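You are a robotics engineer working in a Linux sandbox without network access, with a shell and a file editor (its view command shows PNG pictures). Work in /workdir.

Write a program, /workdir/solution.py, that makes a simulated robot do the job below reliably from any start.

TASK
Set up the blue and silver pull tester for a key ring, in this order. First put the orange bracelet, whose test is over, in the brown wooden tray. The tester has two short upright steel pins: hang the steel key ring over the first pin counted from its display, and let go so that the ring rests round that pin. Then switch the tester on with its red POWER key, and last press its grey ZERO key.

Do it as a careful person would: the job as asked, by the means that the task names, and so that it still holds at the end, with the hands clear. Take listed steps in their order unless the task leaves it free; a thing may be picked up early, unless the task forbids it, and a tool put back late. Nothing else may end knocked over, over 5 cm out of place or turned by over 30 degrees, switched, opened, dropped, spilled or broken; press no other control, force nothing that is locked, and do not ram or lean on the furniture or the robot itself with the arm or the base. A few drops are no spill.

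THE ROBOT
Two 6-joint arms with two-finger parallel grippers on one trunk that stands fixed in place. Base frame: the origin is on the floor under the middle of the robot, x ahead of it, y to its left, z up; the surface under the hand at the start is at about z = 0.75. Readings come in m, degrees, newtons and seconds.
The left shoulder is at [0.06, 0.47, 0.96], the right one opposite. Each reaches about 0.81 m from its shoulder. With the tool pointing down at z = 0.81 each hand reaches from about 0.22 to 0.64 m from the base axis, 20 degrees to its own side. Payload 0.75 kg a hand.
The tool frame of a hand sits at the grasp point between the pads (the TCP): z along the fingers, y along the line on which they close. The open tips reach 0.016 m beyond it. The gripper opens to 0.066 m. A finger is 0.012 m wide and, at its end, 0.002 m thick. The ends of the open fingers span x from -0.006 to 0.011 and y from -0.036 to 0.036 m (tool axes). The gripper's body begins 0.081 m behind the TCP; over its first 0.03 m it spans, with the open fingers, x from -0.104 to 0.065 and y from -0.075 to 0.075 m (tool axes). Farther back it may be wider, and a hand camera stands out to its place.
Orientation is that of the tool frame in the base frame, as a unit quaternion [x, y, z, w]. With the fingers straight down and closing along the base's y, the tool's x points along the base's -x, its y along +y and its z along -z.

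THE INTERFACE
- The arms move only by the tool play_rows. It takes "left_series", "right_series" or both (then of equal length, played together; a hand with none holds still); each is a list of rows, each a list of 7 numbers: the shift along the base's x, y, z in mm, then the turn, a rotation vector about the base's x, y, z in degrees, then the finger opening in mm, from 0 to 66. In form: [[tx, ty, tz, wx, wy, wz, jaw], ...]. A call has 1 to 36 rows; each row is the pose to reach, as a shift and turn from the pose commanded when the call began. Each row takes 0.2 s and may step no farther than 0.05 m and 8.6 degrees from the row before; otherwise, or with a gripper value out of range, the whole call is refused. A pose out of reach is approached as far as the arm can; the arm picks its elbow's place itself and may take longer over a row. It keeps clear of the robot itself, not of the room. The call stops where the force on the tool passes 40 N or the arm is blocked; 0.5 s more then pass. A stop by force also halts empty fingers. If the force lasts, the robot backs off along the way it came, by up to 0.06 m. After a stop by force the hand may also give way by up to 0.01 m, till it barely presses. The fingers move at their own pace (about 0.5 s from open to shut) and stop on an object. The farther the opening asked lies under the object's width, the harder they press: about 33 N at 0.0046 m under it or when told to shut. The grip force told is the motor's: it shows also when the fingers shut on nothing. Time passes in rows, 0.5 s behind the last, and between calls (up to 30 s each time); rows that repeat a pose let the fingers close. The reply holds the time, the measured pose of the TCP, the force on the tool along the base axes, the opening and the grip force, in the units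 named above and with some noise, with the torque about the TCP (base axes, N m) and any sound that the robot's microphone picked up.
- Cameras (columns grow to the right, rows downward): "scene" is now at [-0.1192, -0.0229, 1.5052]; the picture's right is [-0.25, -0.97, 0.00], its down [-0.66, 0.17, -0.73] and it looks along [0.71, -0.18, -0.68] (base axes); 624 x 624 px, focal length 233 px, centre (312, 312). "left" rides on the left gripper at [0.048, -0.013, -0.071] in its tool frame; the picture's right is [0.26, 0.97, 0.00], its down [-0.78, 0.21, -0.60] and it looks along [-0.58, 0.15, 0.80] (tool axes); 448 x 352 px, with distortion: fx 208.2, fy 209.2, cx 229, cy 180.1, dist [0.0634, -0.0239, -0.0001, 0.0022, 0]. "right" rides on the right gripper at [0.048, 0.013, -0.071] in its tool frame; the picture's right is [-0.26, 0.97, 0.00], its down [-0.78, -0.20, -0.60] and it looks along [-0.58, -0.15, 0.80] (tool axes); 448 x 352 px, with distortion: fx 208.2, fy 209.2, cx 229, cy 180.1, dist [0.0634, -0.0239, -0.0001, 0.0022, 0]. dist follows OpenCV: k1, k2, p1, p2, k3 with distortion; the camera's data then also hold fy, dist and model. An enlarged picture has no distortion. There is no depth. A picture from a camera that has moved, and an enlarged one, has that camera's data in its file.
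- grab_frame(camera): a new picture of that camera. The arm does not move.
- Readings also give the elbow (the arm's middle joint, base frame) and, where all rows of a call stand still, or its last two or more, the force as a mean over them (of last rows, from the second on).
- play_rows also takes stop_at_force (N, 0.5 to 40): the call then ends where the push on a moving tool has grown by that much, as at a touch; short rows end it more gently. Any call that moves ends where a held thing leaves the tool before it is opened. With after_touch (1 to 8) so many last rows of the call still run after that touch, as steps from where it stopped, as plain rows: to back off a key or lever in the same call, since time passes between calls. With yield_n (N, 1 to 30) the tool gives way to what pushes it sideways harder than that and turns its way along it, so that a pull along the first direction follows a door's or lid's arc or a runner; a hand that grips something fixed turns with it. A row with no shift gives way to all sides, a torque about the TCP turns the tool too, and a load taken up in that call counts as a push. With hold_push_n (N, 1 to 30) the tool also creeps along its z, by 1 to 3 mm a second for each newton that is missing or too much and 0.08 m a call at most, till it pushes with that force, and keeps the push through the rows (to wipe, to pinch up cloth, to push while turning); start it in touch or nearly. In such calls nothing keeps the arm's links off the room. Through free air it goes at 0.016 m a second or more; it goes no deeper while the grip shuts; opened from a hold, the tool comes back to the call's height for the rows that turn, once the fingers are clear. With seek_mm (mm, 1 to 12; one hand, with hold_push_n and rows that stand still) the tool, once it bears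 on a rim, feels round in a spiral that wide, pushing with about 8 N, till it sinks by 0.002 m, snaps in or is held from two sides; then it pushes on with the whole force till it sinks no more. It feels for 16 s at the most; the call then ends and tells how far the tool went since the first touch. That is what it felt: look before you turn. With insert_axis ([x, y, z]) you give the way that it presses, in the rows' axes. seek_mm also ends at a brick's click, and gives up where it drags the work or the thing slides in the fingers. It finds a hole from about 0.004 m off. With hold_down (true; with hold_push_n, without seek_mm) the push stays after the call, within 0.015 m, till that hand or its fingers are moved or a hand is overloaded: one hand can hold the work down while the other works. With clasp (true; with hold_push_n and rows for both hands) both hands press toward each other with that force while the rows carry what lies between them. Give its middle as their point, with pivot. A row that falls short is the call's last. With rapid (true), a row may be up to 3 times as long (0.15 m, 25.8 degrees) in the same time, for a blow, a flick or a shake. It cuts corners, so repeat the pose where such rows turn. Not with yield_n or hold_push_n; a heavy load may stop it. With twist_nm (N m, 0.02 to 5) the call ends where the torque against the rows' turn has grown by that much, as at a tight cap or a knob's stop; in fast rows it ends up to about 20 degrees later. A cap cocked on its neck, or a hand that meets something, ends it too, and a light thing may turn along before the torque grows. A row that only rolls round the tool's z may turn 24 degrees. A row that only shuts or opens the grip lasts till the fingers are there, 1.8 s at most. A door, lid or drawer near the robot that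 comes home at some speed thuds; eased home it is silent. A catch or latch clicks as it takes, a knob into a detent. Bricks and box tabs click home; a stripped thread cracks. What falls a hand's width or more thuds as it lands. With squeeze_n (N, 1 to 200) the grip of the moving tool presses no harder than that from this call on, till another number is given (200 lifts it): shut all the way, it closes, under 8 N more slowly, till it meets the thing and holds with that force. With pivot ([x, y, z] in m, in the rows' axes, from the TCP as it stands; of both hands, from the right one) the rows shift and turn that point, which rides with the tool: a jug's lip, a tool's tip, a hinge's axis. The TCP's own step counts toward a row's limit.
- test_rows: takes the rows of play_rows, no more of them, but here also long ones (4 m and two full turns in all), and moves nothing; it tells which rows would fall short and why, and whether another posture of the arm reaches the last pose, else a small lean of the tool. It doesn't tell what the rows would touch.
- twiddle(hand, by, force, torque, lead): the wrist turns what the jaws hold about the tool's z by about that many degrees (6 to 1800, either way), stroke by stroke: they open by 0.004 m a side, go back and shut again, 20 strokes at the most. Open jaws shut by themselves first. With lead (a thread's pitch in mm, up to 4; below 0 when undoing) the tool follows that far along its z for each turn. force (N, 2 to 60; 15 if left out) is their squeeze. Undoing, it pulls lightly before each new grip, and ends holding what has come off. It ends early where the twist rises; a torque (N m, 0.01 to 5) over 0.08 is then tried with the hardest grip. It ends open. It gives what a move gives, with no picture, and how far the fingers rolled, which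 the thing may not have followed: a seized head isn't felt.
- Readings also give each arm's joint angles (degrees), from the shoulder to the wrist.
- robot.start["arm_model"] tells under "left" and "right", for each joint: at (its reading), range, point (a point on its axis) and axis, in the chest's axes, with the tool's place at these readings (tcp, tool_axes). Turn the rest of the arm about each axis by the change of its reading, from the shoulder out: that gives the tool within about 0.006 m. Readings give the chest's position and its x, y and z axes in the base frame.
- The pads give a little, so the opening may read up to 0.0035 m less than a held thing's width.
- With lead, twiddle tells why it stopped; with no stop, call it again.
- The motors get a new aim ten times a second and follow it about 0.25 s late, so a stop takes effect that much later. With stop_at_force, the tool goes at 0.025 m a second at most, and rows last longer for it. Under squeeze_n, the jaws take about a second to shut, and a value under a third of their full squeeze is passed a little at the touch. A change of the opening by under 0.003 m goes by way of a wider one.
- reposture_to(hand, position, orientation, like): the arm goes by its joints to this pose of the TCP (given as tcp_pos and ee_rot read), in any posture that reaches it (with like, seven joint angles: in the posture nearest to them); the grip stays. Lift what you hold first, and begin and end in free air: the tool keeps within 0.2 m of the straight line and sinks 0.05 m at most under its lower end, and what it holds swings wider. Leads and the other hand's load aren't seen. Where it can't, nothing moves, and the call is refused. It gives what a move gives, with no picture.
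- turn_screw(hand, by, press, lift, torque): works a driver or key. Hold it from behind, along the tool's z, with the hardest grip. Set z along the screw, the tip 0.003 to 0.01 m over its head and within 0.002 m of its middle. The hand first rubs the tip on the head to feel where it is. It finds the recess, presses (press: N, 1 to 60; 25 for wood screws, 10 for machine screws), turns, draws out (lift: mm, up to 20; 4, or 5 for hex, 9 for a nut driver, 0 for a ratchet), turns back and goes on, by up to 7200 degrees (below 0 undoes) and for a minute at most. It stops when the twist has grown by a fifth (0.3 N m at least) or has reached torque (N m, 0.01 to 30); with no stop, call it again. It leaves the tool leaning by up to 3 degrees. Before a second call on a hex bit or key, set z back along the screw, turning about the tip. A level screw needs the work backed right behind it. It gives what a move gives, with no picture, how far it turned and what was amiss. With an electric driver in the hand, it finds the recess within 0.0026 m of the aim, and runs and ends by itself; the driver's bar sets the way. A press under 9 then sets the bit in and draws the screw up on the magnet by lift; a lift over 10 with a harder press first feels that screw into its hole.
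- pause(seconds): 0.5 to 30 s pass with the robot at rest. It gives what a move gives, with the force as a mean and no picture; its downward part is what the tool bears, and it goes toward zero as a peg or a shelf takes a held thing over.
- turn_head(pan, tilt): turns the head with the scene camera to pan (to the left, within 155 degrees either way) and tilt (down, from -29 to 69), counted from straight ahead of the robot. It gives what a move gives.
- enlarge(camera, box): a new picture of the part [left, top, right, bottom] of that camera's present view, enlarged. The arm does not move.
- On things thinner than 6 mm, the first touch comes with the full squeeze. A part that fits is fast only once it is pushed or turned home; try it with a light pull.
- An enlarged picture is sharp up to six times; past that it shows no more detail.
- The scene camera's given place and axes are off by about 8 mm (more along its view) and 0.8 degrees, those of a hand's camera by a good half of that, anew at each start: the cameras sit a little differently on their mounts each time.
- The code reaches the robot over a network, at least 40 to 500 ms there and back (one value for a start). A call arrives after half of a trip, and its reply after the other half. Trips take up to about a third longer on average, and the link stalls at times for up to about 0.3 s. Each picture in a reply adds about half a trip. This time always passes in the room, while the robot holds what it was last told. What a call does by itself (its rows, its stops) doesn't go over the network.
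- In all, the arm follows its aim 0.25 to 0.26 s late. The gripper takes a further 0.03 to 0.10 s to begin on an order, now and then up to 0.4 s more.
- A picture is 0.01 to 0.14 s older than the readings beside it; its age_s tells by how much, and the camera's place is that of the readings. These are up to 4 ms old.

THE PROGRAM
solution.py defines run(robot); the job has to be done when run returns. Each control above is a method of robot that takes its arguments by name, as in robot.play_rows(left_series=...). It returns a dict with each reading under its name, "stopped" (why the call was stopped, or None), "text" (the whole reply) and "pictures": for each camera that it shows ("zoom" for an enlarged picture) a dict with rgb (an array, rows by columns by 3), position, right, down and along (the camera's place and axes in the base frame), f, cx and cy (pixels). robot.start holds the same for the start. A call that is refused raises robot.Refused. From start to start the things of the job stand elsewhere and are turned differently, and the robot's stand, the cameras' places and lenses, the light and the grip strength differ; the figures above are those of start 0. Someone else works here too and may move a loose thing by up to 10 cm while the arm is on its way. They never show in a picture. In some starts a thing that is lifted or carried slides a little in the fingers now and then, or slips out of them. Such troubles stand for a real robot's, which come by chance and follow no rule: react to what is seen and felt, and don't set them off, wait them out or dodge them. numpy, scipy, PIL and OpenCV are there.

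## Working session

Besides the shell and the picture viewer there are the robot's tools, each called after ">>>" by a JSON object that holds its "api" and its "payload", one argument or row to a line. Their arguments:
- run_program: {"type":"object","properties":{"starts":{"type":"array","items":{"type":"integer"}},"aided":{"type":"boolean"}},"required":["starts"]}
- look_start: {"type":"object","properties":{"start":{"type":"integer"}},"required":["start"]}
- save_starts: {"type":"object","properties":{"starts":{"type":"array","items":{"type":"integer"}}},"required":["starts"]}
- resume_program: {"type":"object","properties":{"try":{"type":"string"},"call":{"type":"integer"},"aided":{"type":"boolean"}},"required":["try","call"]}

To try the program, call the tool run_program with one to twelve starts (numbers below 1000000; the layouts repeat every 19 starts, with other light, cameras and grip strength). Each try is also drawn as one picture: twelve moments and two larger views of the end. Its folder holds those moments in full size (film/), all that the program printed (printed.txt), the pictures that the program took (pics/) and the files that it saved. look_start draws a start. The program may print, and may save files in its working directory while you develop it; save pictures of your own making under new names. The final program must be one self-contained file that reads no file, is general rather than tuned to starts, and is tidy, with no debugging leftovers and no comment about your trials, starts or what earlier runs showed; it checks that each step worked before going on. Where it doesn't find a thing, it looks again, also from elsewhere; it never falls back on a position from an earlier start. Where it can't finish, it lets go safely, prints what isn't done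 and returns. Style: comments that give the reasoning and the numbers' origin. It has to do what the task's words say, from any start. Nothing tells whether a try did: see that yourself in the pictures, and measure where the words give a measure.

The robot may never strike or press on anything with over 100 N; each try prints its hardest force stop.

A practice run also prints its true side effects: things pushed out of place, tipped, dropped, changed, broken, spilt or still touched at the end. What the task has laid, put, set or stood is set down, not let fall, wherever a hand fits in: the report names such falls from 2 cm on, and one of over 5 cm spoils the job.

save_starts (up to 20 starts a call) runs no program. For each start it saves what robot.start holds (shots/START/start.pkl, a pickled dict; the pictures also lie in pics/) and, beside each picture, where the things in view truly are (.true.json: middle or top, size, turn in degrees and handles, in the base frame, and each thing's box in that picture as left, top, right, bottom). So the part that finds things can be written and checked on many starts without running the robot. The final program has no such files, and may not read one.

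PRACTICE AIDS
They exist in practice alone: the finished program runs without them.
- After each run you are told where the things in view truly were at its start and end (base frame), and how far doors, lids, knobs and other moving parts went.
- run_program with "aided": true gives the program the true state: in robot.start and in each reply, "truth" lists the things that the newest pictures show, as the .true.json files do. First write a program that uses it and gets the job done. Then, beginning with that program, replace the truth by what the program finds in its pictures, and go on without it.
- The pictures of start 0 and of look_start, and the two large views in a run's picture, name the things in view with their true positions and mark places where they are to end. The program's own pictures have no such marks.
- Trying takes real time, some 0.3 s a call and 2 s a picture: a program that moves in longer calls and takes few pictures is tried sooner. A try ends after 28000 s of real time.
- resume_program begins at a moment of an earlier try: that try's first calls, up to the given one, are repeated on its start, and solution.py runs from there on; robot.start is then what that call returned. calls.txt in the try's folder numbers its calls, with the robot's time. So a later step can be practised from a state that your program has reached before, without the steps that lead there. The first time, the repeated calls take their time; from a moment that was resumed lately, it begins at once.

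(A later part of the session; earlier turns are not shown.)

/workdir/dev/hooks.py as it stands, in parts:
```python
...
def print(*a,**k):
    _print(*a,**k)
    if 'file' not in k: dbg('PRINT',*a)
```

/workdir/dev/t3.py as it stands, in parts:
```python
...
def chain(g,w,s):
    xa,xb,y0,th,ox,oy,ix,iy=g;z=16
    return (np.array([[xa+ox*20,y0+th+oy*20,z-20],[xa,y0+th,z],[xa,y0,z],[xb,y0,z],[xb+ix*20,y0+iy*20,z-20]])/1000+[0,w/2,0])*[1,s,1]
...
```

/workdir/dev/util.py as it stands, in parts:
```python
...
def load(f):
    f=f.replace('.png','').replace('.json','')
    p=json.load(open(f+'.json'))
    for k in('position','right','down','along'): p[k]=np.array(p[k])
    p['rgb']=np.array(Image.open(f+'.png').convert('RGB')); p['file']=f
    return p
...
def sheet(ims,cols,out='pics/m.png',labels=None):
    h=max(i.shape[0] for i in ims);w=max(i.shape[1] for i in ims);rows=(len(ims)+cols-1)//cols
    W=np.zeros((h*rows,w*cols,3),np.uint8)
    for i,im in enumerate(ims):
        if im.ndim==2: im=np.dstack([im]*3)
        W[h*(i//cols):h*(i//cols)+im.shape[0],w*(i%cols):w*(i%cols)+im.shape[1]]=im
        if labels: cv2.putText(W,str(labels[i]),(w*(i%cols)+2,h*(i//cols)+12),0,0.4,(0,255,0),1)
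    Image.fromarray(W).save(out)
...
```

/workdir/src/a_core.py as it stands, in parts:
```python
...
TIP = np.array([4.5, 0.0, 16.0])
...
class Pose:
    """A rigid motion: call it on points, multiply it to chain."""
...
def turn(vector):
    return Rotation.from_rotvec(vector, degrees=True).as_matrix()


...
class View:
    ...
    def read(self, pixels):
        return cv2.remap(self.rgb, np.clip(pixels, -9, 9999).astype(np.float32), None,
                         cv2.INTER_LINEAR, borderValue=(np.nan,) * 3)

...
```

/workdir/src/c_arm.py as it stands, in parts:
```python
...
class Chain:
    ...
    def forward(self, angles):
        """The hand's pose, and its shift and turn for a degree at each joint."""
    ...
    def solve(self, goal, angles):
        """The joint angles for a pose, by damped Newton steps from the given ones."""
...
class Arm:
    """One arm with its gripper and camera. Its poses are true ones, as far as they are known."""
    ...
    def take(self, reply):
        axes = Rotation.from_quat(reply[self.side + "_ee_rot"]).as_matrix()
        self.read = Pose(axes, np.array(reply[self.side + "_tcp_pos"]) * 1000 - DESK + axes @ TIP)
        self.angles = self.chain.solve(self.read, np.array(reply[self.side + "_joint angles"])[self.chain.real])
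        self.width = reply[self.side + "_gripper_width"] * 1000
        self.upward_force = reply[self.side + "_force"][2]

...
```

```bash
cd /workdir && d=$(ls -d runs/* | tail -1); sed -E 's/ +/ /g; s/\[ /[/g' $d/log.txt | cut -c1-200
```

```text
1 move l [300.2 560. 300.1] err [-2.1 -1. 2.6] [-1.3 0.2 -0. ] Fz -8.4 w 66.0 q [-21 -19 108 1 92 -21] 
2 move r [300. -560. 300.1] err [-1.6 -1.9 2.8] [1.5 0.6 0.1] Fz -5.4 w 66.0 q [-22 -18 107 1 92 -22] 
6 fit [-0.4 -2.1 -0. -0.8 0. -0. -16.2 -4.1 -0. ] 0.87
6 find_tester [529.4 96.5 0. ]
8 fit [1. 3.8 -0. ] 0.62
8 find_tray [719.8 -277.5 0. ] err [0.5 -0.9 -4. ]
9 find bracelet 0.63 [243.3 -156.7 0. ] err [-0. -0.2]
10 find bracelet 0.69 [244.7 -156.7 0. ] err [1.4 -0.2]
11 move r [290. -200. 130.] err [3.1 -10.7 0.2] [-0.2 -0.1 -0.1] Fz -0.2 w 50.0 q [50 15 104 -2 73 -9] 
12 find_mount True [39.6 15.9 -82.3]
13 move r [438.8 -53.7 162.8] err [3.7 5.6 -8.6] [-0. 0.3 0. ] Fz -3.5 w 66.0 q [46 41 55 4 75 -24] 
14 fit [7.8 -11.6 1.3 0.5 -0.1 2.9] 0.93
14 locate True [3.3 7.9 1.3] [0.5 -0.1 2.9]
15 manages False 85 [212.6 -145.8 8. ]
16 manages False 100 [210.9 -154.5 8. ]
16 manages False 70 [216.5 -137.9 8. ]
17 manages False 115 [211.5 -163.4 8. ]
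17 manages False 55 [222.3 -131.2 8. ]
18 manages False 130 [214.3 -171.8 8. ]
18 manages False 40 [229.7 -126.2 8. ]
19 manages True 145 [219.3 -179.1 8. ]
20 move r [249.8 -200.5 115. ] err [-7. 6. -4.5] [-0.9 1.3 0. ] Fz -6.4 w 45.9 q [33 14 120 40 69 -131] 
21 move r [249.8 -200.5 52.4] err [0.5 -0. 2. ] [0.3 0.1 0.1] Fz 5.5 w 45.9 q [31 22 122 43 61 -141] 
22 move r [249.8 -200.5 52.4] err [0.1 -0.2 -0.3] [0.4 0.1 0. ] Fz 5.9 w 45.9 q [31 23 122 44 61 -141] 
23 find bracelet 0.87 [239.1 -155.3 0. ] err [-4.3 1.2]
24 move r [213.6 -177.7 36. ] err [0.9 -3. -1.5] [-0.4 -0. -0.2] Fz 6.8 w 45.9 q [38 24 126 49 54 -142] obj [-9.9 -36.4 -25.5] tilt 0
25 move r [213.6 -177.7 36. ] err [-0.3 0.3 -1.1] [-0. -0.1 0.1] Fz -2.4 w 45.9 q [38 24 126 49 54 -142] obj [-12.7 -34.4 -25.9] tilt 0
26 move r [213.6 -177.7 28.9] err [0.7 1.6 -0.1] [0.1 -0.2 -0.2] Fz 6.5 w 45.9 q [38 25 126 50 54 -143] obj [-12.3 -32.8 -19.8] tilt 0
27 move r [213.6 -177.7 22.8] err [-1. -0.5 -0.6] [0.1 -0.3 -0.1] Fz 6.6 w 45.9 q [38 26 126 51 53 -144] obj [-12.4 -35.5 -13.2] tilt 0
28 move r [213.6 -177.7 16.5] err [-0.8 -1.4 -1.5] [-0.3 0.1 -0.2] Fz 7.1 w 45.9 q [38 27 126 51 52 -145] obj [-12.1 -36. -6. ] tilt 0
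29 move r [213.6 -177.7 12.2] err [0.3 -0.1 -0.4] [-0.3 -0.3 -0.3] Fz 6.8 w 45.9 q [38 28 125 52 52 -145] obj [-11.8 -34.4 -2.8] tilt 0
30 move r [213.6 -177.7 10.3] err [0.6 1.5 -0.8] [0.1 -0.1 0.3] Fz 6.3 w 45.9 q [38 28 125 52 52 -146] obj [-12.6 -32.9 -0.4] tilt 0
31 move r [213.6 -177.7 7.9] err [0.6 0.9 -0.6] [0.1 0.2 -0.1] Fz 9.9 w 46.2 q [38 29 125 52 52 -147] obj [-12.2 -33.4 1.7] tilt 0
31 touch_down False [214.2 -176.8 7.3]
33 grip (0,) w 6.1 [209.9 -182.7 6.6] Fz 19.9 obj [-10.6 -30.1 3.4] tilt 3
36 move r [340.7 -357.6 48. ] err [8.6 8.8 3.5] [-0.4 -1. 0.5] Fz -7.6 w 5.4 q [-4 15 137 61 46 -141] obj [-13.2 -33.7 6.5] tilt 4
39 move r [736.9 -211. 48. ] err [10.5 -7.4 -12. ] [-2.5 0.7 -0.8] Fz 3.8 w 5.4 q [18 70 28 8 44 -16] obj [-9.6 -34. 7. ] tilt 4
40 move r [736.9 -211. 48. ] err [-7.8 -1.2 -38.7] [-1.4 3.1 0.2] Fz -8.1 w 5.4 q [18 68 37 11 39 -19] obj [-10.8 -34.2 6.7] tilt 1
41 move r [736.9 -211. 48. ] err [1.1 2. -1.5] [0. 0.2 -0.1] Fz -7.5 w 5.4 q [18 65 38 12 39 -19] obj [-10.3 -34.5 6.5] tilt 4
44 move r [736.9 -211. 40.5] err [1.1 0.5 2.2] [0.4 -0.3 0.1] Fz -8.1 w 5.4 q [18 65 40 13 37 -20] obj [-10.2 -34. 6.4] tilt 4
45 move r [736.9 -211. 36.6] err [0.4 -0.8 1. ] [0. -0.5 0.1] Fz -1.6 w 5.4 q [18 65 41 13 36 -20] obj [-10.5 -34.6 6.4] tilt 5
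45 touch_down True [737.3 -211.8 37.6]
46 grip (28,) w 28.6 [737.2 -212.3 37.6] Fz -1.6 obj [-9. -34.8 -23.6] tilt 0
47 move r [737.2 -212.3 60. ] err [2.2 1.6 -0.7] [0.2 0.2 0.1] Fz -8.9 w 28.6 q [18 64 38 11 39 -19] obj [-12. -34.8 -45.3] tilt 0
48 move r [739.4 -210.8 115. ] err [4.4 0.8 5.2] [0.3 -0.5 -0.3] Fz -8.7 w 28.6 q [18 61 32 10 48 -16] 
49 move r [300. -560. 300.1] err [-5.6 -3.2 32.6] [-0.1 -2.3 0.3] Fz -8.7 w 28.6 q [-23 -21 104 0 95 -21] 
50 find bracelet 0.92 [749.7 -247.2 4. ] err [1.4 -0.7]
53 find ring 0.81 [259.5 126. 0. ] err [-0.9 0.4]
54 find ring 0.91 [259.5 125.5 0. ] err [-0.9 -0.1]
55 move l [290. 200. 130.] err [1. 11. 1.5] [0.2 -0.2 0.1] Fz -1.7 w 50.0 q [50 14 104 -2 73 -9] 
56 find_mount True [41. -14.3 -87.9]
57 move l [494.6 225. 110.5] err [0.7 -7.5 -6.4] [0.3 0.3 -0.5] Fz 0.6 w 66.0 q [29 30 85 3 56 -19] 
58 fit [-7.4 2.5 4.3 -1.1 -2.7 0.7] 0.92
58 locate True [4.6 -2. 4.3] [-1.1 -2.7 0.7]
59 manages True -70 [260. 124.1 1.5]
60 move l [256.3 134.4 115. ] err [4.5 0.7 -6.9] [0.5 0.4 0.5] Fz -3.1 w 45.9 q [57 9 119 8 40 -19] 
61 move l [256.3 134.4 39.7] err [-0.2 0.2 3.6] [-0.5 -0.2 -0.1] Fz 7.1 w 45.9 q [57 17 123 12 27 -24] obj [10. 1. -41.2] tilt 0
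62 move l [256.3 134.4 39.7] err [-2.1 1.5 -2. ] [0.1 0.4 0.1] Fz 2.1 w 45.9 q [57 18 123 12 27 -23] obj [11.8 2.5 -35.6] tilt 0
63 find ring 0.56 [263. 128.5 0. ] err [2.6 2.9]
64 move l [263.5 127.1 12.6] err [-0.6 0.6 -0.6] [0.2 0. -0.2] Fz 7.0 w 45.9 q [57 23 121 13 23 -25] obj [1.1 -3. -10. ] tilt 0
65 move l [263.5 127.1 7.8] err [-0. 0.4 -1.8] [0.2 0. -0.2] Fz 7.1 w 45.9 q [57 24 121 14 22 -26] obj [0.7 -3.5 -4. ] tilt 0
66 move l [263.5 127.1 4.2] err [0.6 0.5 -0.3] [-0. -0.2 -0.1] Fz 12.6 w 45.9 q [57 25 121 14 22 -26] obj [0.6 -4.2 -1.9] tilt 0
67 move l [263.5 127.1 2.4] err [0.6 0. 1.6] [-0. 0.1 0.5] Fz 14.1 w 46.2 q [57 25 121 14 22 -26] obj [0.2 -4. -2. ] tilt 0
68 move l [263.5 127.1 2.5] err [0.7 0.1 1.6] [-0.2 0.2 0.1] Fz 22.8 w 45.9 q [57 25 121 15 22 -27] obj [0.2 -4.1 -2.1] tilt 0
68 touch_down True [264.2 127.2 4.1]
70 grip (0,) w 27.9 [266.2 126.4 3.7] Fz 14.0 obj [1.5 -1.4 -1.7] tilt 2
 STOPPED 73 stopped in row 13 (left hand): the held thing left the tool; the commanded pose is now the measured one
PRINT hang_ring stopped in row 13 (left hand): the held thing left the tool; the commanded pose is now the measured one
74 grip (46,) w 46.2 [409.9 104.4 29.2] Fz -0.2 obj [10.1 -26.2 -27.2] tilt 180
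75 move l [409.9 104.4 115. ] err [3.2 -3.1 1.2] [-0.4 -0.3 -0.2] Fz -9.2 w 46.2 q [43 29 86 11 56 -33] 
76 move l [300.2 560. 300.1] err [0. -5.2 15.9] [0.9 -1.2 -0.3] Fz -8.5 w 46.2 q [-18 -19 106 -2 93 -19] 
77 grip (46,) w 46.2 [293.8 -563.7 336.4] Fz 1.5 
80 find ring 0.87 [387. 87. 0.] err [-0.4 -0.5]
81 find ring 0.97 [386.5 87.5 0. ] err [-0.9 -0. ]
82 manages True -70 [387. 86.1 1.5]
83 move l [383.3 96.4 115. ] err [2.9 3.2 -2.4] [-0.1 0. 0.5] Fz 2.1 w 46.2 q [46 25 92 10 51 -30] 
84 move l [383.3 96.4 39.7] err [0.5 0. 0.7] [-0.3 -0.3 0.1] Fz 5.8 w 46.2 q [46 32 96 12 40 -32] obj [9.6 0.2 -38.3] tilt 180
85 move l [383.3 96.4 39.7] err [-0.1 0.7 -1.6] [-0. -0.2 -0.1] Fz 2.6 w 46.2 q [46 33 96 12 40 -33] obj [10.4 0.6 -36. ] tilt 180
86 find ring 0.47 [389. 88.5 0. ] err [1.6 1. ]
87 move l [389.5 87.1 12.6] err [-0.8 1.1 -0.7] [-0. 0.2 -0.2] Fz 5.1 w 46.2 q [46 37 93 13 38 -33] obj [0.2 -1.5 -9.9] tilt 180
88 move l [389.5 87.1 7.7] err [0.3 -0.1 -0.7] [-0. 0. -0.1] Fz 5.2 w 46.2 q [46 38 93 12 38 -33] obj [-1.3 -2. -5. ] tilt 180
89 move l [389.5 87.1 4.8] err [0.1 0.1 -0.8] [-0. -0.2 0. ] Fz 5.5 w 46.2 q [47 38 93 12 37 -33] obj [-1.1 -2. -2. ] tilt 180
90 move l [389.5 87.1 2.5] err [0.5 -0.2 1.4] [-0.1 -0.1 -0.1] Fz 8.3 w 46.2 q [46 39 93 13 37 -33] obj [-1.5 -2.2 -1.9] tilt 180
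91 move l [389.5 87.1 2.4] err [0.6 -0.4 1.5] [-0.1 -0.1 0.1] Fz 10.1 w 46.2 q [46 39 93 13 37 -33] obj [-1.7 -2.2 -1.9] tilt 180
91 touch_down True [390.1 86.7 3.9]
93 grip (0,) w 27.5 [391.9 86.7 3.8] Fz 9.1 obj [-1.3 -1.1 -1.8] tilt 179
96 move l [424.4 101.5 40. ] err [-0.9 -3.4 4.1] [-0.3 -0. -0.1] Fz 2.6 w 27.5 q [42 36 87 12 45 -36] obj [-0.8 -0.9 -2.1] tilt 179
97 find ring 0.21 [422.5 99.1 42.6] err [0.1 0.6]
98 move l [491.4 111.5 60. ] err [1.3 -0.7 -0.3] [-0.3 0.2 -0. ] Fz 1.3 w 27.5 q [36 43 71 12 56 -40] obj [-1.7 0.3 -2.7] tilt 179
99 fit [-0.6 -0.5 -0.9 -0.5 -0.2 0.3] 0.83
99 locate True [4. -2.5 3.4] [-1.6 -2.9 1. ]
100 move l [530.4 97.5 58. ] err [2.1 -1.1 -1.6] [0.1 0.1 -0.1] Fz 0.4 w 27.5 q [35 53 53 11 65 -39] obj [-2. 0.6 -1.4] tilt 179
101 move l [530.4 97.5 58. ] err [1.7 -0.3 -2.5] [0.1 0.1 -0. ] Fz -2.2 w 27.5 q [35 53 53 11 65 -39] obj [-2.4 0.1 -1.5] tilt 179
102 move l [530.4 97.5 58. ] err [-2.6 2.1 -7.4] [0.7 0.8 -0.1] Fz -3.9 w 27.5 q [35 53 54 10 65 -39] obj [-2. 0.2 -1.6] tilt 178
103 move l [530.4 97.5 58. ] err [-0.1 1.4 -4. ] [0.1 0.4 0.3] Fz -6.4 w 27.5 q [35 52 54 11 65 -39] obj [-1.8 -0.3 -1. ] tilt 179
104 move l [530.4 97.5 58. ] err [0.8 0.7 1.9] [-0.2 -0. 0.1] Fz -8.1 w 27.5 q [35 52 54 11 65 -39] obj [-2.1 0.9 -0.9] tilt 179
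106 move l [530.4 97.5 53.9] err [-1. 0.6 1.7] [0. -0.2 -0. ] Fz 0.9 w 27.5 q [35 52 55 11 64 -39] obj [-2.3 0.9 -1.6] tilt 179
106 touch_down True [529.4 98.1 55.6]
108 grip (41,) w 40.5 [529.2 98.2 55.3] Fz 2.1 obj [-2.1 1. -35.3] tilt 180
109 move l [529.2 98.2 70. ] err [-0.4 -0.1 -3.6] [0.4 0.2 -0. ] Fz -8.1 w 40.5 q [35 51 53 10 66 -39] obj [-2. 1.4 -46.4] tilt 180
110 move l [529.4 121.5 70. ] err [2.5 1.4 13.5] [-1. -1.4 -0.8] Fz 1.0 w 65.6 q [36 61 31 0 90 -35] 
112 move l [531.9 122.9 115. ] err [-2.1 0.4 -15.9] [0.8 1. 0. ] Fz -0.4 w 65.6 q [37 63 24 0 96 -35] 
113 move l [300.2 560. 300.1] err [-2.6 -5.9 10.1] [0.4 0.1 0.2] Fz -7.9 w 65.6 q [-18 -18 107 -3 94 -19] 
117 move l [492.1 213.5 108. ] err [-0.1 4. -1.1] [0.5 -0.3 0.2] Fz 1.0 w 65.6 q [30 27 90 0 52 -1] 
118 fit [-0.1 0.3 1.4 0.2 0.5 -0.6] 0.95
118 locate True [3.9 -2.2 4.8] [-1.5 -2.4 0.5]
119 move l [505.4 205.5 62. ] err [-0.6 -0.7 -1.3] [-0.4 -0.8 0. ] Fz 3.5 w 0.0 q [31 33 89 0 45 0] 
120 move l [505.4 205.5 56.4] err [1.2 -2.7 1. ] [-0.5 -0.2 -0.1] Fz 1.2 w 0.0 q [31 35 88 1 45 -1] 
121 move l [505.4 205.5 54.4] err [1. -0.9 1.1] [-0.2 -0.1 0.1] Fz 5.7 w 0.0 q [31 35 88 0 45 -1] 
122 move l [505.4 205.5 53.3] err [0.5 0.3 0.5] [0.1 -0.3 -0.2] Fz 5.4 w 0.0 q [31 35 88 0 45 -1] 
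 SOUND 123 click
123 move l [505.4 205.5 52.3] err [0.2 0.1 0.4] [0.1 0. 0. ] Fz 2.8 w 0.0 q [31 35 88 0 45 -1] 
124 move l [505.4 205.5 51.2] err [1. -0.2 1. ] [-0. -0.2 0. ] Fz 6.5 w 0.0 q [31 35 88 0 45 0] 
125 move l [505.4 205.5 50.7] err [1.1 -0.2 0.8] [-0.1 -0.3 -0. ] Fz 11.0 w 0.0 q [31 35 88 0 44 -1] 
125 touch_down True [506.5 205.3 51.5]
127 move l [505.4 205.5 80. ] err [-1.2 -0.2 -6.9] [0.2 0.7 0. ] Fz -9.0 w 0.0 q [31 33 87 0 49 -1] 
128 move l [492.1 213.5 108. ] err [1.9 -1. 2.1] [-0. 0.2 0. ] Fz -4.6 w 65.6 q [31 27 89 0 52 -1] 
129 fit [0.5 0.1 0.5 -0. 0.1 0. ] 0.95
129 locate True [4.4 -2.2 5.3] [-1.5 -2.3 0.5]
130 move l [300.2 560. 300.1] err [-0.5 -2.4 14.7] [-0.3 -1.2 -0.2] Fz -8.0 w 65.6 q [-19 -19 107 -1 93 -20] 
134 move l [492.5 182.1 108. ] err [-0.7 4.5 -3.7] [0.3 -0.4 0.5] Fz 1.5 w 65.6 q [34 30 86 0 52 0] 
135 fit [-0.3 -0.5 -0.3 -0.2 0.1 -0. ] 0.95
135 locate True [4.1 -2.7 5. ] [-1.7 -2.2 0.5]
136 move l [505.4 173.5 62. ] err [1. -1.4 1.1] [-0.1 -0.7 -0.1] Fz 3.5 w 0.0 q [34 37 83 -1 48 0] 
137 move l [505.4 173.5 57.9] err [0.9 -2.3 0.6] [0. -0.5 -0.4] Fz 0.9 w 0.0 q [34 37 82 0 48 -1] 
138 move l [505.4 173.5 55.1] err [-0.8 -0.1 -0.4] [-0.1 -0.1 0.1] Fz 6.0 w 0.0 q [34 37 83 0 47 0] 
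 SOUND 139 click
139 move l [505.4 173.5 52.8] err [0.3 -0.7 0.2] [-0. 0. 0.1] Fz 2.2 w 0.0 q [34 38 83 0 48 0] 
140 move l [505.4 173.5 51.5] err [0.8 -0.5 0.3] [-0.2 -0.2 0.1] Fz 11.0 w 0.0 q [34 38 83 0 47 0] 
141 move l [505.4 173.5 50.3] err [0.6 -0.5 1.6] [-0.4 -0.2 -0.4] Fz 8.0 w 0.0 q [34 38 83 0 47 -1] 
141 touch_down True [506.1 173. 51.9]
143 move l [505.4 173.5 80. ] err [-1.1 2. -8.7] [0.6 0.8 -0.2] Fz -9.1 w 0.0 q [34 36 82 0 51 -1] 
144 move l [492.5 182.1 108. ] err [2.3 0.3 2.8] [0.1 -0. 0.2] Fz -5.5 w 65.6 q [34 30 84 0 54 0] 
145 fit [-0.1 -0. 0.3 -0. 0.1 -0. ] 0.94
145 locate True [4. -2.7 5.3] [-1.7 -2.1 0.5]
146 move l [300.2 560. 300.1] err [-2.4 -4.2 13.4] [-0.4 -0.9 0.4] Fz -8.4 w 65.6 q [-19 -19 107 -2 93 -19] 
cpu 4.525174257
```

```bash
cd /workdir && cat > dev/show.py <<'E'
import sys,pickle; sys.path.insert(0,'dev')
from util import *
# usage: show.py cols height run:call,call ...
ims=[];lab=[];H=int(sys.argv[2])
for a in sys.argv[3:]:
    r,c=a.split(':');L=pickle.load(open(sorted(glob.glob(f'runs/*{r}/rec.pkl'))[-1],'rb'))
    for i in c.split(','):
        im=list(L[int(i)][2]['pictures'].values())[0]['rgb'];k=H/im.shape[0]
        ims.append(cv2.resize(im,None,fx=k,fy=k,interpolation=cv2.INTER_AREA));lab.append(r+':'+i)
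sheet(ims,int(sys.argv[1]),labels=lab)
E
python3 dev/show.py 4 300 008_start1:23,34,42,43,63,86,71,97,105,111,114,129,145,131,147,50; python3 -c "
import pickle
L=pickle.load(open('runs/008_start1/rec.pkl','rb'))
print([ (k,v) for k,v in L[123][2].items() if 'sound' in k or 'hear' in k]); print(L[73][2]['text'][-400:])"
```

```text
[('heard', 'click')]
right_joint angles: [-23.5, -21.0, 0.0, 103.4, 0.0, 94.8, -20.9]
right_elbow: [0.0121, -0.449, 1.2609]
left joints allow a turn about the tool's z of: [140.0, -210.0]
chest position: [0.0001, 0.0, 0.9601]
chest axes: [[1.0, 0.0, 0.0], [0.0, 1.0, 0.0], [0.0, 0.0, 1.0]]
head pan, tilt: [0.0, 52.1]
stopped in row 13 (left hand): the held thing left the tool; the commanded pose is now the measured one
```

View /workdir/pics/m.png

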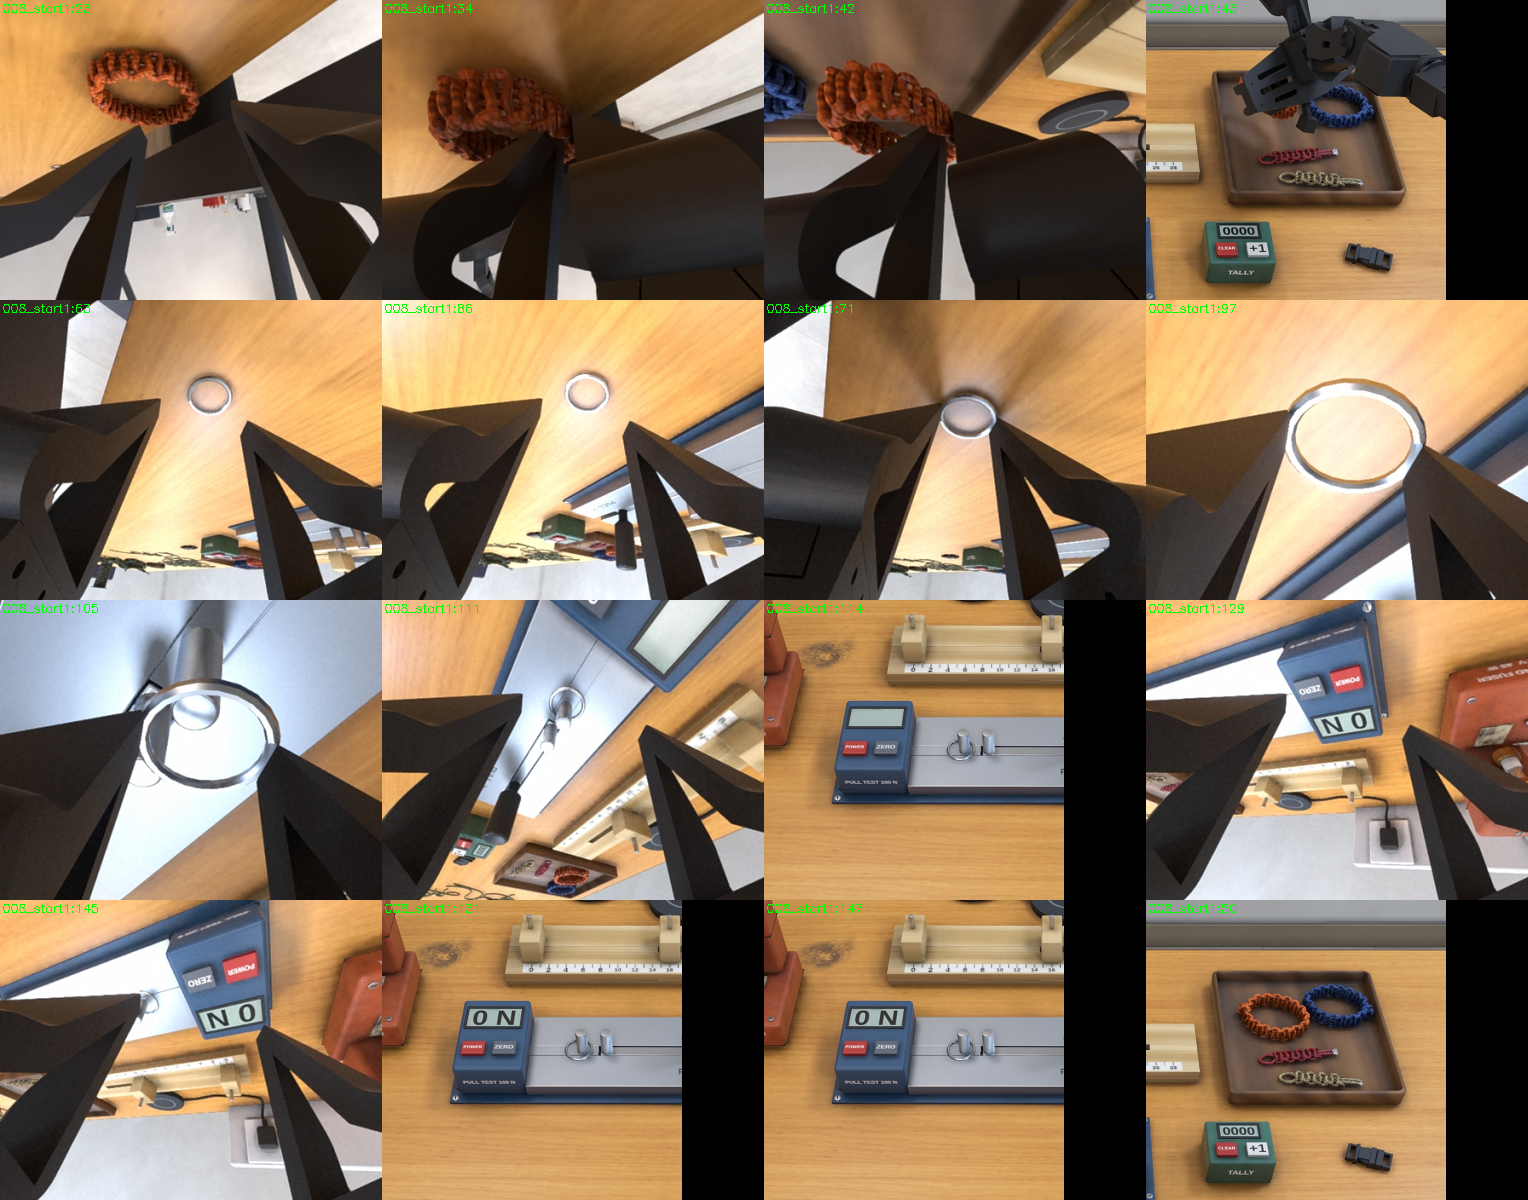

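```bash
cd /workdir && cat > dev/t12.py <<'E'
import pickle,sys,glob
exec(open('src/a_core.py').read());exec(open('src/c_arm.py').read())
np.set_printoptions(suppress=True,precision=1,linewidth=200)
L=pickle.load(open(glob.glob(f'runs/{sys.argv[1]}/rec.pkl')[0],'rb'))
class Rb: start=L[0][2]
side=sys.argv[2];lo,hi=int(sys.argv[3]),int(sys.argv[4])
a=Arm(Rb,side);cmd=a.read
for i,(n,k,o) in enumerate(L):
    if n=='play_rows' and side+'_series' in k:
        r=np.array(k[side+'_series'][-1])
        A=turn(r[3:6])@cmd.axes
        cmd=Pose(A,cmd.at+r[:3]+(0 if 'pivot' in k else (A-cmd.axes)@TIP));a.take(o)
        q=a.chain.solve(cmd,a.angles)
        extra=[x for x in o if not x.startswith(('left','right','chest','head','time','text','truth','pict','stopped'))]
        if lo<=i<=hi: print(i,len(k[side+'_series']),r[:3],'cmd-read',cmd.at-a.read.at,'dq',q-a.angles,'q',a.angles[[1,2,4]],o[side+'_force'],extra)
        if o['stopped']: cmd=a.read
E
python3 dev/t12.py 008_start1 right 0 50 | sed -E 's/ +/ /g; s/\[ /[/g'; python3 -c "
import pickle
L=pickle.load(open('runs/008_start1/rec.pkl','rb'))
print(L[39][2]['text'][-300:])"
```

```text
2 20 [35.7 -461.7 -30.1] cmd-read [5.1 0.6 -4.8] dq [1.4 0.3 0.7 -1.1 -1.8 1.5] q [-18. 107.1 92. ] [-9.6, 5.3, -5.4] []
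11 18 [-8.6 362.2 -173.4] cmd-read [2.8 4.6 -4.2] dq [0.8 1. -0.6 -1.1 -0.7 0.9] q [14.9 104. 73.2] [-7.4, -10.8, -0.2] []
13 10 [147. 155.4 29.7] cmd-read [3.7 2.8 -0.3] dq [0.4 0.3 -0.5 -1.2 -0.8 0.6] q [40.9 54.9 75.3] [-17.1, -18.1, -3.5] []
20 19 [-198.2 -159.9 -43.1] cmd-read [3.6 3.2 2.9] dq [-0.1 -1.3 0.9 1.2 -1.8 -1.6] q [14.3 120. 68.7] [10.4, 8.8, -6.4] []
21 4 [4.9 -7.3 -67.6] cmd-read [1.1 2. -8.6] dq [0. 0.8 1. 1.9 -2.6 -1.9] q [22.4 121.8 61. ] [2.8, 2.2, 5.5] []
22 2 [-0.9 -0.3 -2.2] cmd-read [0.5 1.7 -8.6] dq [0.3 0.7 0.9 1.4 -2.7 -1.3] q [22.8 122. 60.6] [2.5, 2.0, 5.9] []
24 3 [-37. 22.3 -16.7] cmd-read [-1. 3.9 -7.7] dq [0.7 0.8 0.7 2.2 -2.5 -1.8] q [23.6 125.9 54.5] [3.5, 1.2, 6.8] []
25 2 [4.1 7.6 8.7] cmd-read [4.5 8.5 0.6] dq [0.6 -0.4 0.1 2.1 -2. -1.6] q [23.7 125.7 54.5] [-4.9, -4.2, -2.4] []
26 2 [-0.4 -2.8 -13.6] cmd-read [3. 4.3 -6.8] dq [0.3 0.9 0.2 2. -2.2 -1.9] q [24.9 125.5 53.6] [-2.0, -2.3, 6.5] []
27 2 [-3.8 -4.1 -7.6] cmd-read [0.7 2.1 -7.8] dq [0.3 1. 0.4 1.9 -1.9 -1.6] q [25.7 126.1 52.7] [2.5, 2.7, 6.6] []
28 2 [4.2 2.4 -6. ] cmd-read [4.8 5.4 -6.6] dq [0.3 0.9 -0.1 2.2 -2.2 -2. ] q [27.2 125.7 52.3] [-6.0, -3.7, 7.1] []
29 2 [-0. 1.7 -4. ] cmd-read [3.7 5.9 -7.3] dq [0.4 1.2 -0.2 2.4 -2. -2.6] q [27.7 125.5 51.7] [-5.7, -6.7, 6.8] []
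30 2 [-0.1 -0.2 -1.3] cmd-read [3.3 4.1 -6.2] dq [0.1 0.9 0.1 2.3 -1.8 -2.4] q [28.5 125. 51.9] [-8.9, -5.6, 6.3] []
31 2 [-2.5 -4.2 -4.6] cmd-read [0.7 0.4 -8.8] dq [0.2 0.9 0.9 2.2 -2.5 -2.5] q [28.9 125. 51.8] [3.7, 0.3, 9.9] []
33 4 [0. 0. 0.] cmd-read [5. 6.3 -8. ] dq [0.4 1. 0.2 3. -2.8 -2.6] q [28.9 125.8 52.2] [-1.0, -11.4, 19.9] []
35 4 [9.5 11.9 51.5] cmd-read [6.3 8.4 4.6] dq [0.4 -1.1 0. 1.6 -1.8 -1.6] q [22.2 125. 55.1] [-1.1, -1.1, -11.1] []
36 16 [128.9 -186.5 2.7] cmd-read [10.8 -0.1 1.2] dq [0.5 -0.5 0.2 3. -2.5 -2.3] q [14.6 137.4 46.1] [-1.8, -1.2, -7.6] []
39 29 [387.7 138.8 -14.2] cmd-read [4.6 4.2 2.6] dq [0.6 0. -3.9 -2.3 1.2 2.1] q [70. 28.2 44.2] [-30.5, -10.0, 3.8] []
40 2 [-12.3 6.7 5. ] cmd-read [10.7 5.4 34.3] dq [0.6 -2.4 -0.3 -2. -1. 2. ] q [68.3 37.4 39.3] [36.6, 11.9, -8.1] []
41 3 [7.8 -0.2 38.8] cmd-read [10.4 2.4 36.4] dq [0.3 -2.5 -0.4 -2. -1. 1.8] q [65. 38.1 38.7] [17.8, 5.8, -7.5] []
44 2 [-1. -2. -6.] cmd-read [9.4 1.9 34.2] dq [0.4 -2.5 -0.2 -2.6 -0.9 2.3] q [64.7 39.8 36.8] [36.7, 11.7, -8.1] []
45 2 [-3.8 0.8 -22.8] cmd-read [6. 3.8 16.2] dq [0.6 -0.8 -0.9 -2.8 -0.5 2.8] q [64.7 40.8 35.7] [5.9, 1.4, -1.6] []
46 4 [0. 0. 0.] cmd-read [6.1 4.3 16.3] dq [0.6 -0.7 -0.9 -2.1 -0.6 2.3] q [64.7 40.8 35.8] [-13.5, -4.7, -1.6] []
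47 4 [4.7 1.5 45. ] cmd-read [9. 4.5 39.8] dq [0.6 -3. -0.1 -2.3 -1.1 2.2] q [63.8 38.3 39.3] [-1.1, -0.2, -8.9] []
48 4 [0.4 0.4 60.6] cmd-read [5.1 4.1 39.5] dq [0.6 -2.7 -0.5 -1.8 -0.5 1.5] q [61.3 31.7 47.6] [-1.5, 0.2, -8.7] []
49 25 [-445.2 -352.6 177. ] cmd-read [-1.3 0.8 2.4] dq [1.3 -1.5 0.8 -1.4 -1.1 1.2] q [-20.6 103.9 94.5] [2.2, -0.2, -8.7] []
orce: 32.7
right_joint angles: [18.0, 70.6, 0.0, 28.1, 7.9, 44.3, -16.2]
right_elbow: [0.348, -0.3757, 1.0029]
right joints allow a turn about the tool's z of: [0.0, 0.0]
chest position: [0.0001, 0.0, 0.9601]
chest axes: [[1.0, 0.0, 0.0], [0.0, 1.0, 0.0], [0.0, 0.0, 1.0]]
head pan, tilt: [0.0, 52.1]
```

```bash
cd /workdir && cat > dev/t13.py <<'E'
import pickle,sys,glob
exec(open('src/a_core.py').read());exec(open('src/c_arm.py').read())
np.set_printoptions(suppress=True,precision=2,linewidth=200)
for d in sys.argv[1:]:
  L=pickle.load(open(d+'/rec.pkl','rb'))
  class Rb: start=L[0][2]
  for side in('left','right'):
    a=Arm(Rb,side);cmd=a.read;D=[]
    for i,(n,k,o) in enumerate(L):
        if n=='play_rows' and side+'_series' in k:
            r=np.array(k[side+'_series'][-1]);A=turn(r[3:6])@cmd.axes
            cmd=Pose(A,cmd.at+r[:3]+(0 if 'pivot' in k else (A-cmd.axes)@TIP));a.take(o)
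            q=a.chain.solve(cmd,a.angles);p,J=a.chain.forward(a.angles)
            J=np.r_[np.degrees(J[:3])/1000,J[3:]]
            taus=[np.linalg.solve((J@np.linalg.inv(J.T@J+l*l*np.eye(6)))[:3,:3],o[side+'_force']) for l in(0.04,0.05,0.06)]
            if o['stopped']: cmd=a.read;continue
            D.append((q-a.angles,a.angles,np.array(taus),i))
    if len(D)<10: continue
    dq,q,t,i=map(np.array,zip(*D));short=(np.abs(np.diff(q,axis=0))[:,:3].max(1)<9)&(q[1:,2]>33)&(q[:-1,2]>33)
    for l in range(3):
        out=[]
        for j in range(3):
            x,y=np.diff(t[:,l,j])[short],np.diff(dq[:,j])[short];k=(x@y)/(x@x)
            mv=np.diff(q[:,j]);out.append('J%d deg/Nm %.3f res %.2f fric %.2f/%.2f'%(j+1,k,np.std(y-k*x),np.median(t[1:,l,j][mv>.3]),np.median(t[1:,l,j][mv<-.3])))
        print(d,side,l,' | '.join(out))
    if '007' in d: print(t[2:19,1].T)
E
python3 dev/t13.py runs/006_start0 runs/007_start0 runs/008_start1 2>/dev/null
```

```text
runs/006_start0 left 0 J1 deg/Nm -0.190 res 0.09 fric 0.19/0.35 | J2 deg/Nm -0.351 res 0.21 fric -2.32/4.27 | J3 deg/Nm -0.202 res 0.42 fric -2.11/2.59
runs/006_start0 left 1 J1 deg/Nm -0.187 res 0.09 fric 0.20/0.35 | J2 deg/Nm -0.349 res 0.22 fric -2.34/4.30 | J3 deg/Nm -0.195 res 0.40 fric -2.39/2.73
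runs/006_start0 left 2 J1 deg/Nm -0.184 res 0.09 fric 0.21/0.36 | J2 deg/Nm -0.346 res 0.22 fric -2.36/4.34 | J3 deg/Nm -0.184 res 0.37 fric -2.50/2.83
runs/007_start0 right 0 J1 deg/Nm -0.104 res 0.11 fric -0.21/0.20 | J2 deg/Nm -0.399 res 0.20 fric -1.76/3.61 | J3 deg/Nm -0.158 res 0.40 fric -2.31/2.91
runs/007_start0 right 1 J1 deg/Nm -0.102 res 0.11 fric -0.21/0.21 | J2 deg/Nm -0.397 res 0.20 fric -1.77/3.62 | J3 deg/Nm -0.145 res 0.40 fric -2.72/3.37
runs/007_start0 right 2 J1 deg/Nm -0.101 res 0.11 fric -0.21/0.21 | J2 deg/Nm -0.394 res 0.20 fric -1.77/3.64 | J3 deg/Nm -0.130 res 0.41 fric -3.02/3.73
[[-0.37 -0.83 -0.15  0.22  0.22 -0.89 -0.32 -0.05 -0.4   0.48 -0.11 -0.54 -1.07  0.37  0.43 -0.19 -0.55]
 [-2.12 -2.01 -1.89 -1.13 -2.12 -1.69 -1.81 -5.54  3.93  3.99  3.61  3.64  3.66  2.97  3.23  3.4  -0.18]
 [ 2.47  2.92  3.11  3.66  3.06  3.37  3.53  5.06 -2.72 -2.67 -2.87 -2.56 -2.66 -2.77 -2.78 -2.45 -1.27]]
runs/008_start1 left 0 J1 deg/Nm -0.172 res 0.16 fric -0.29/0.36 | J2 deg/Nm -0.306 res 0.37 fric -2.03/4.16 | J3 deg/Nm -0.127 res 0.41 fric -1.33/1.97
runs/008_start1 left 1 J1 deg/Nm -0.168 res 0.16 fric -0.30/0.35 | J2 deg/Nm -0.303 res 0.37 fric -2.04/4.20 | J3 deg/Nm -0.123 res 0.41 fric -1.47/2.07
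runs/008_start1 left 2 J1 deg/Nm -0.163 res 0.16 fric -0.31/0.35 | J2 deg/Nm -0.299 res 0.38 fric -2.05/4.23 | J3 deg/Nm -0.119 res 0.41 fric -1.61/2.19
runs/008_start1 right 0 J1 deg/Nm -0.075 res 0.18 fric -0.13/0.14 | J2 deg/Nm -0.275 res 0.48 fric -2.12/3.79 | J3 deg/Nm -0.124 res 0.31 fric -1.54/2.07
runs/008_start1 right 1 J1 deg/Nm -0.073 res 0.18 fric -0.17/0.14 | J2 deg/Nm -0.270 res 0.48 fric -2.16/3.82 | J3 deg/Nm -0.119 res 0.31 fric -1.59/2.36
runs/008_start1 right 2 J1 deg/Nm -0.070 res 0.18 fric -0.22/0.14 | J2 deg/Nm -0.264 res 0.49 fric -2.21/3.85 | J3 deg/Nm -0.112 res 0.30 fric -1.65/2.43
```

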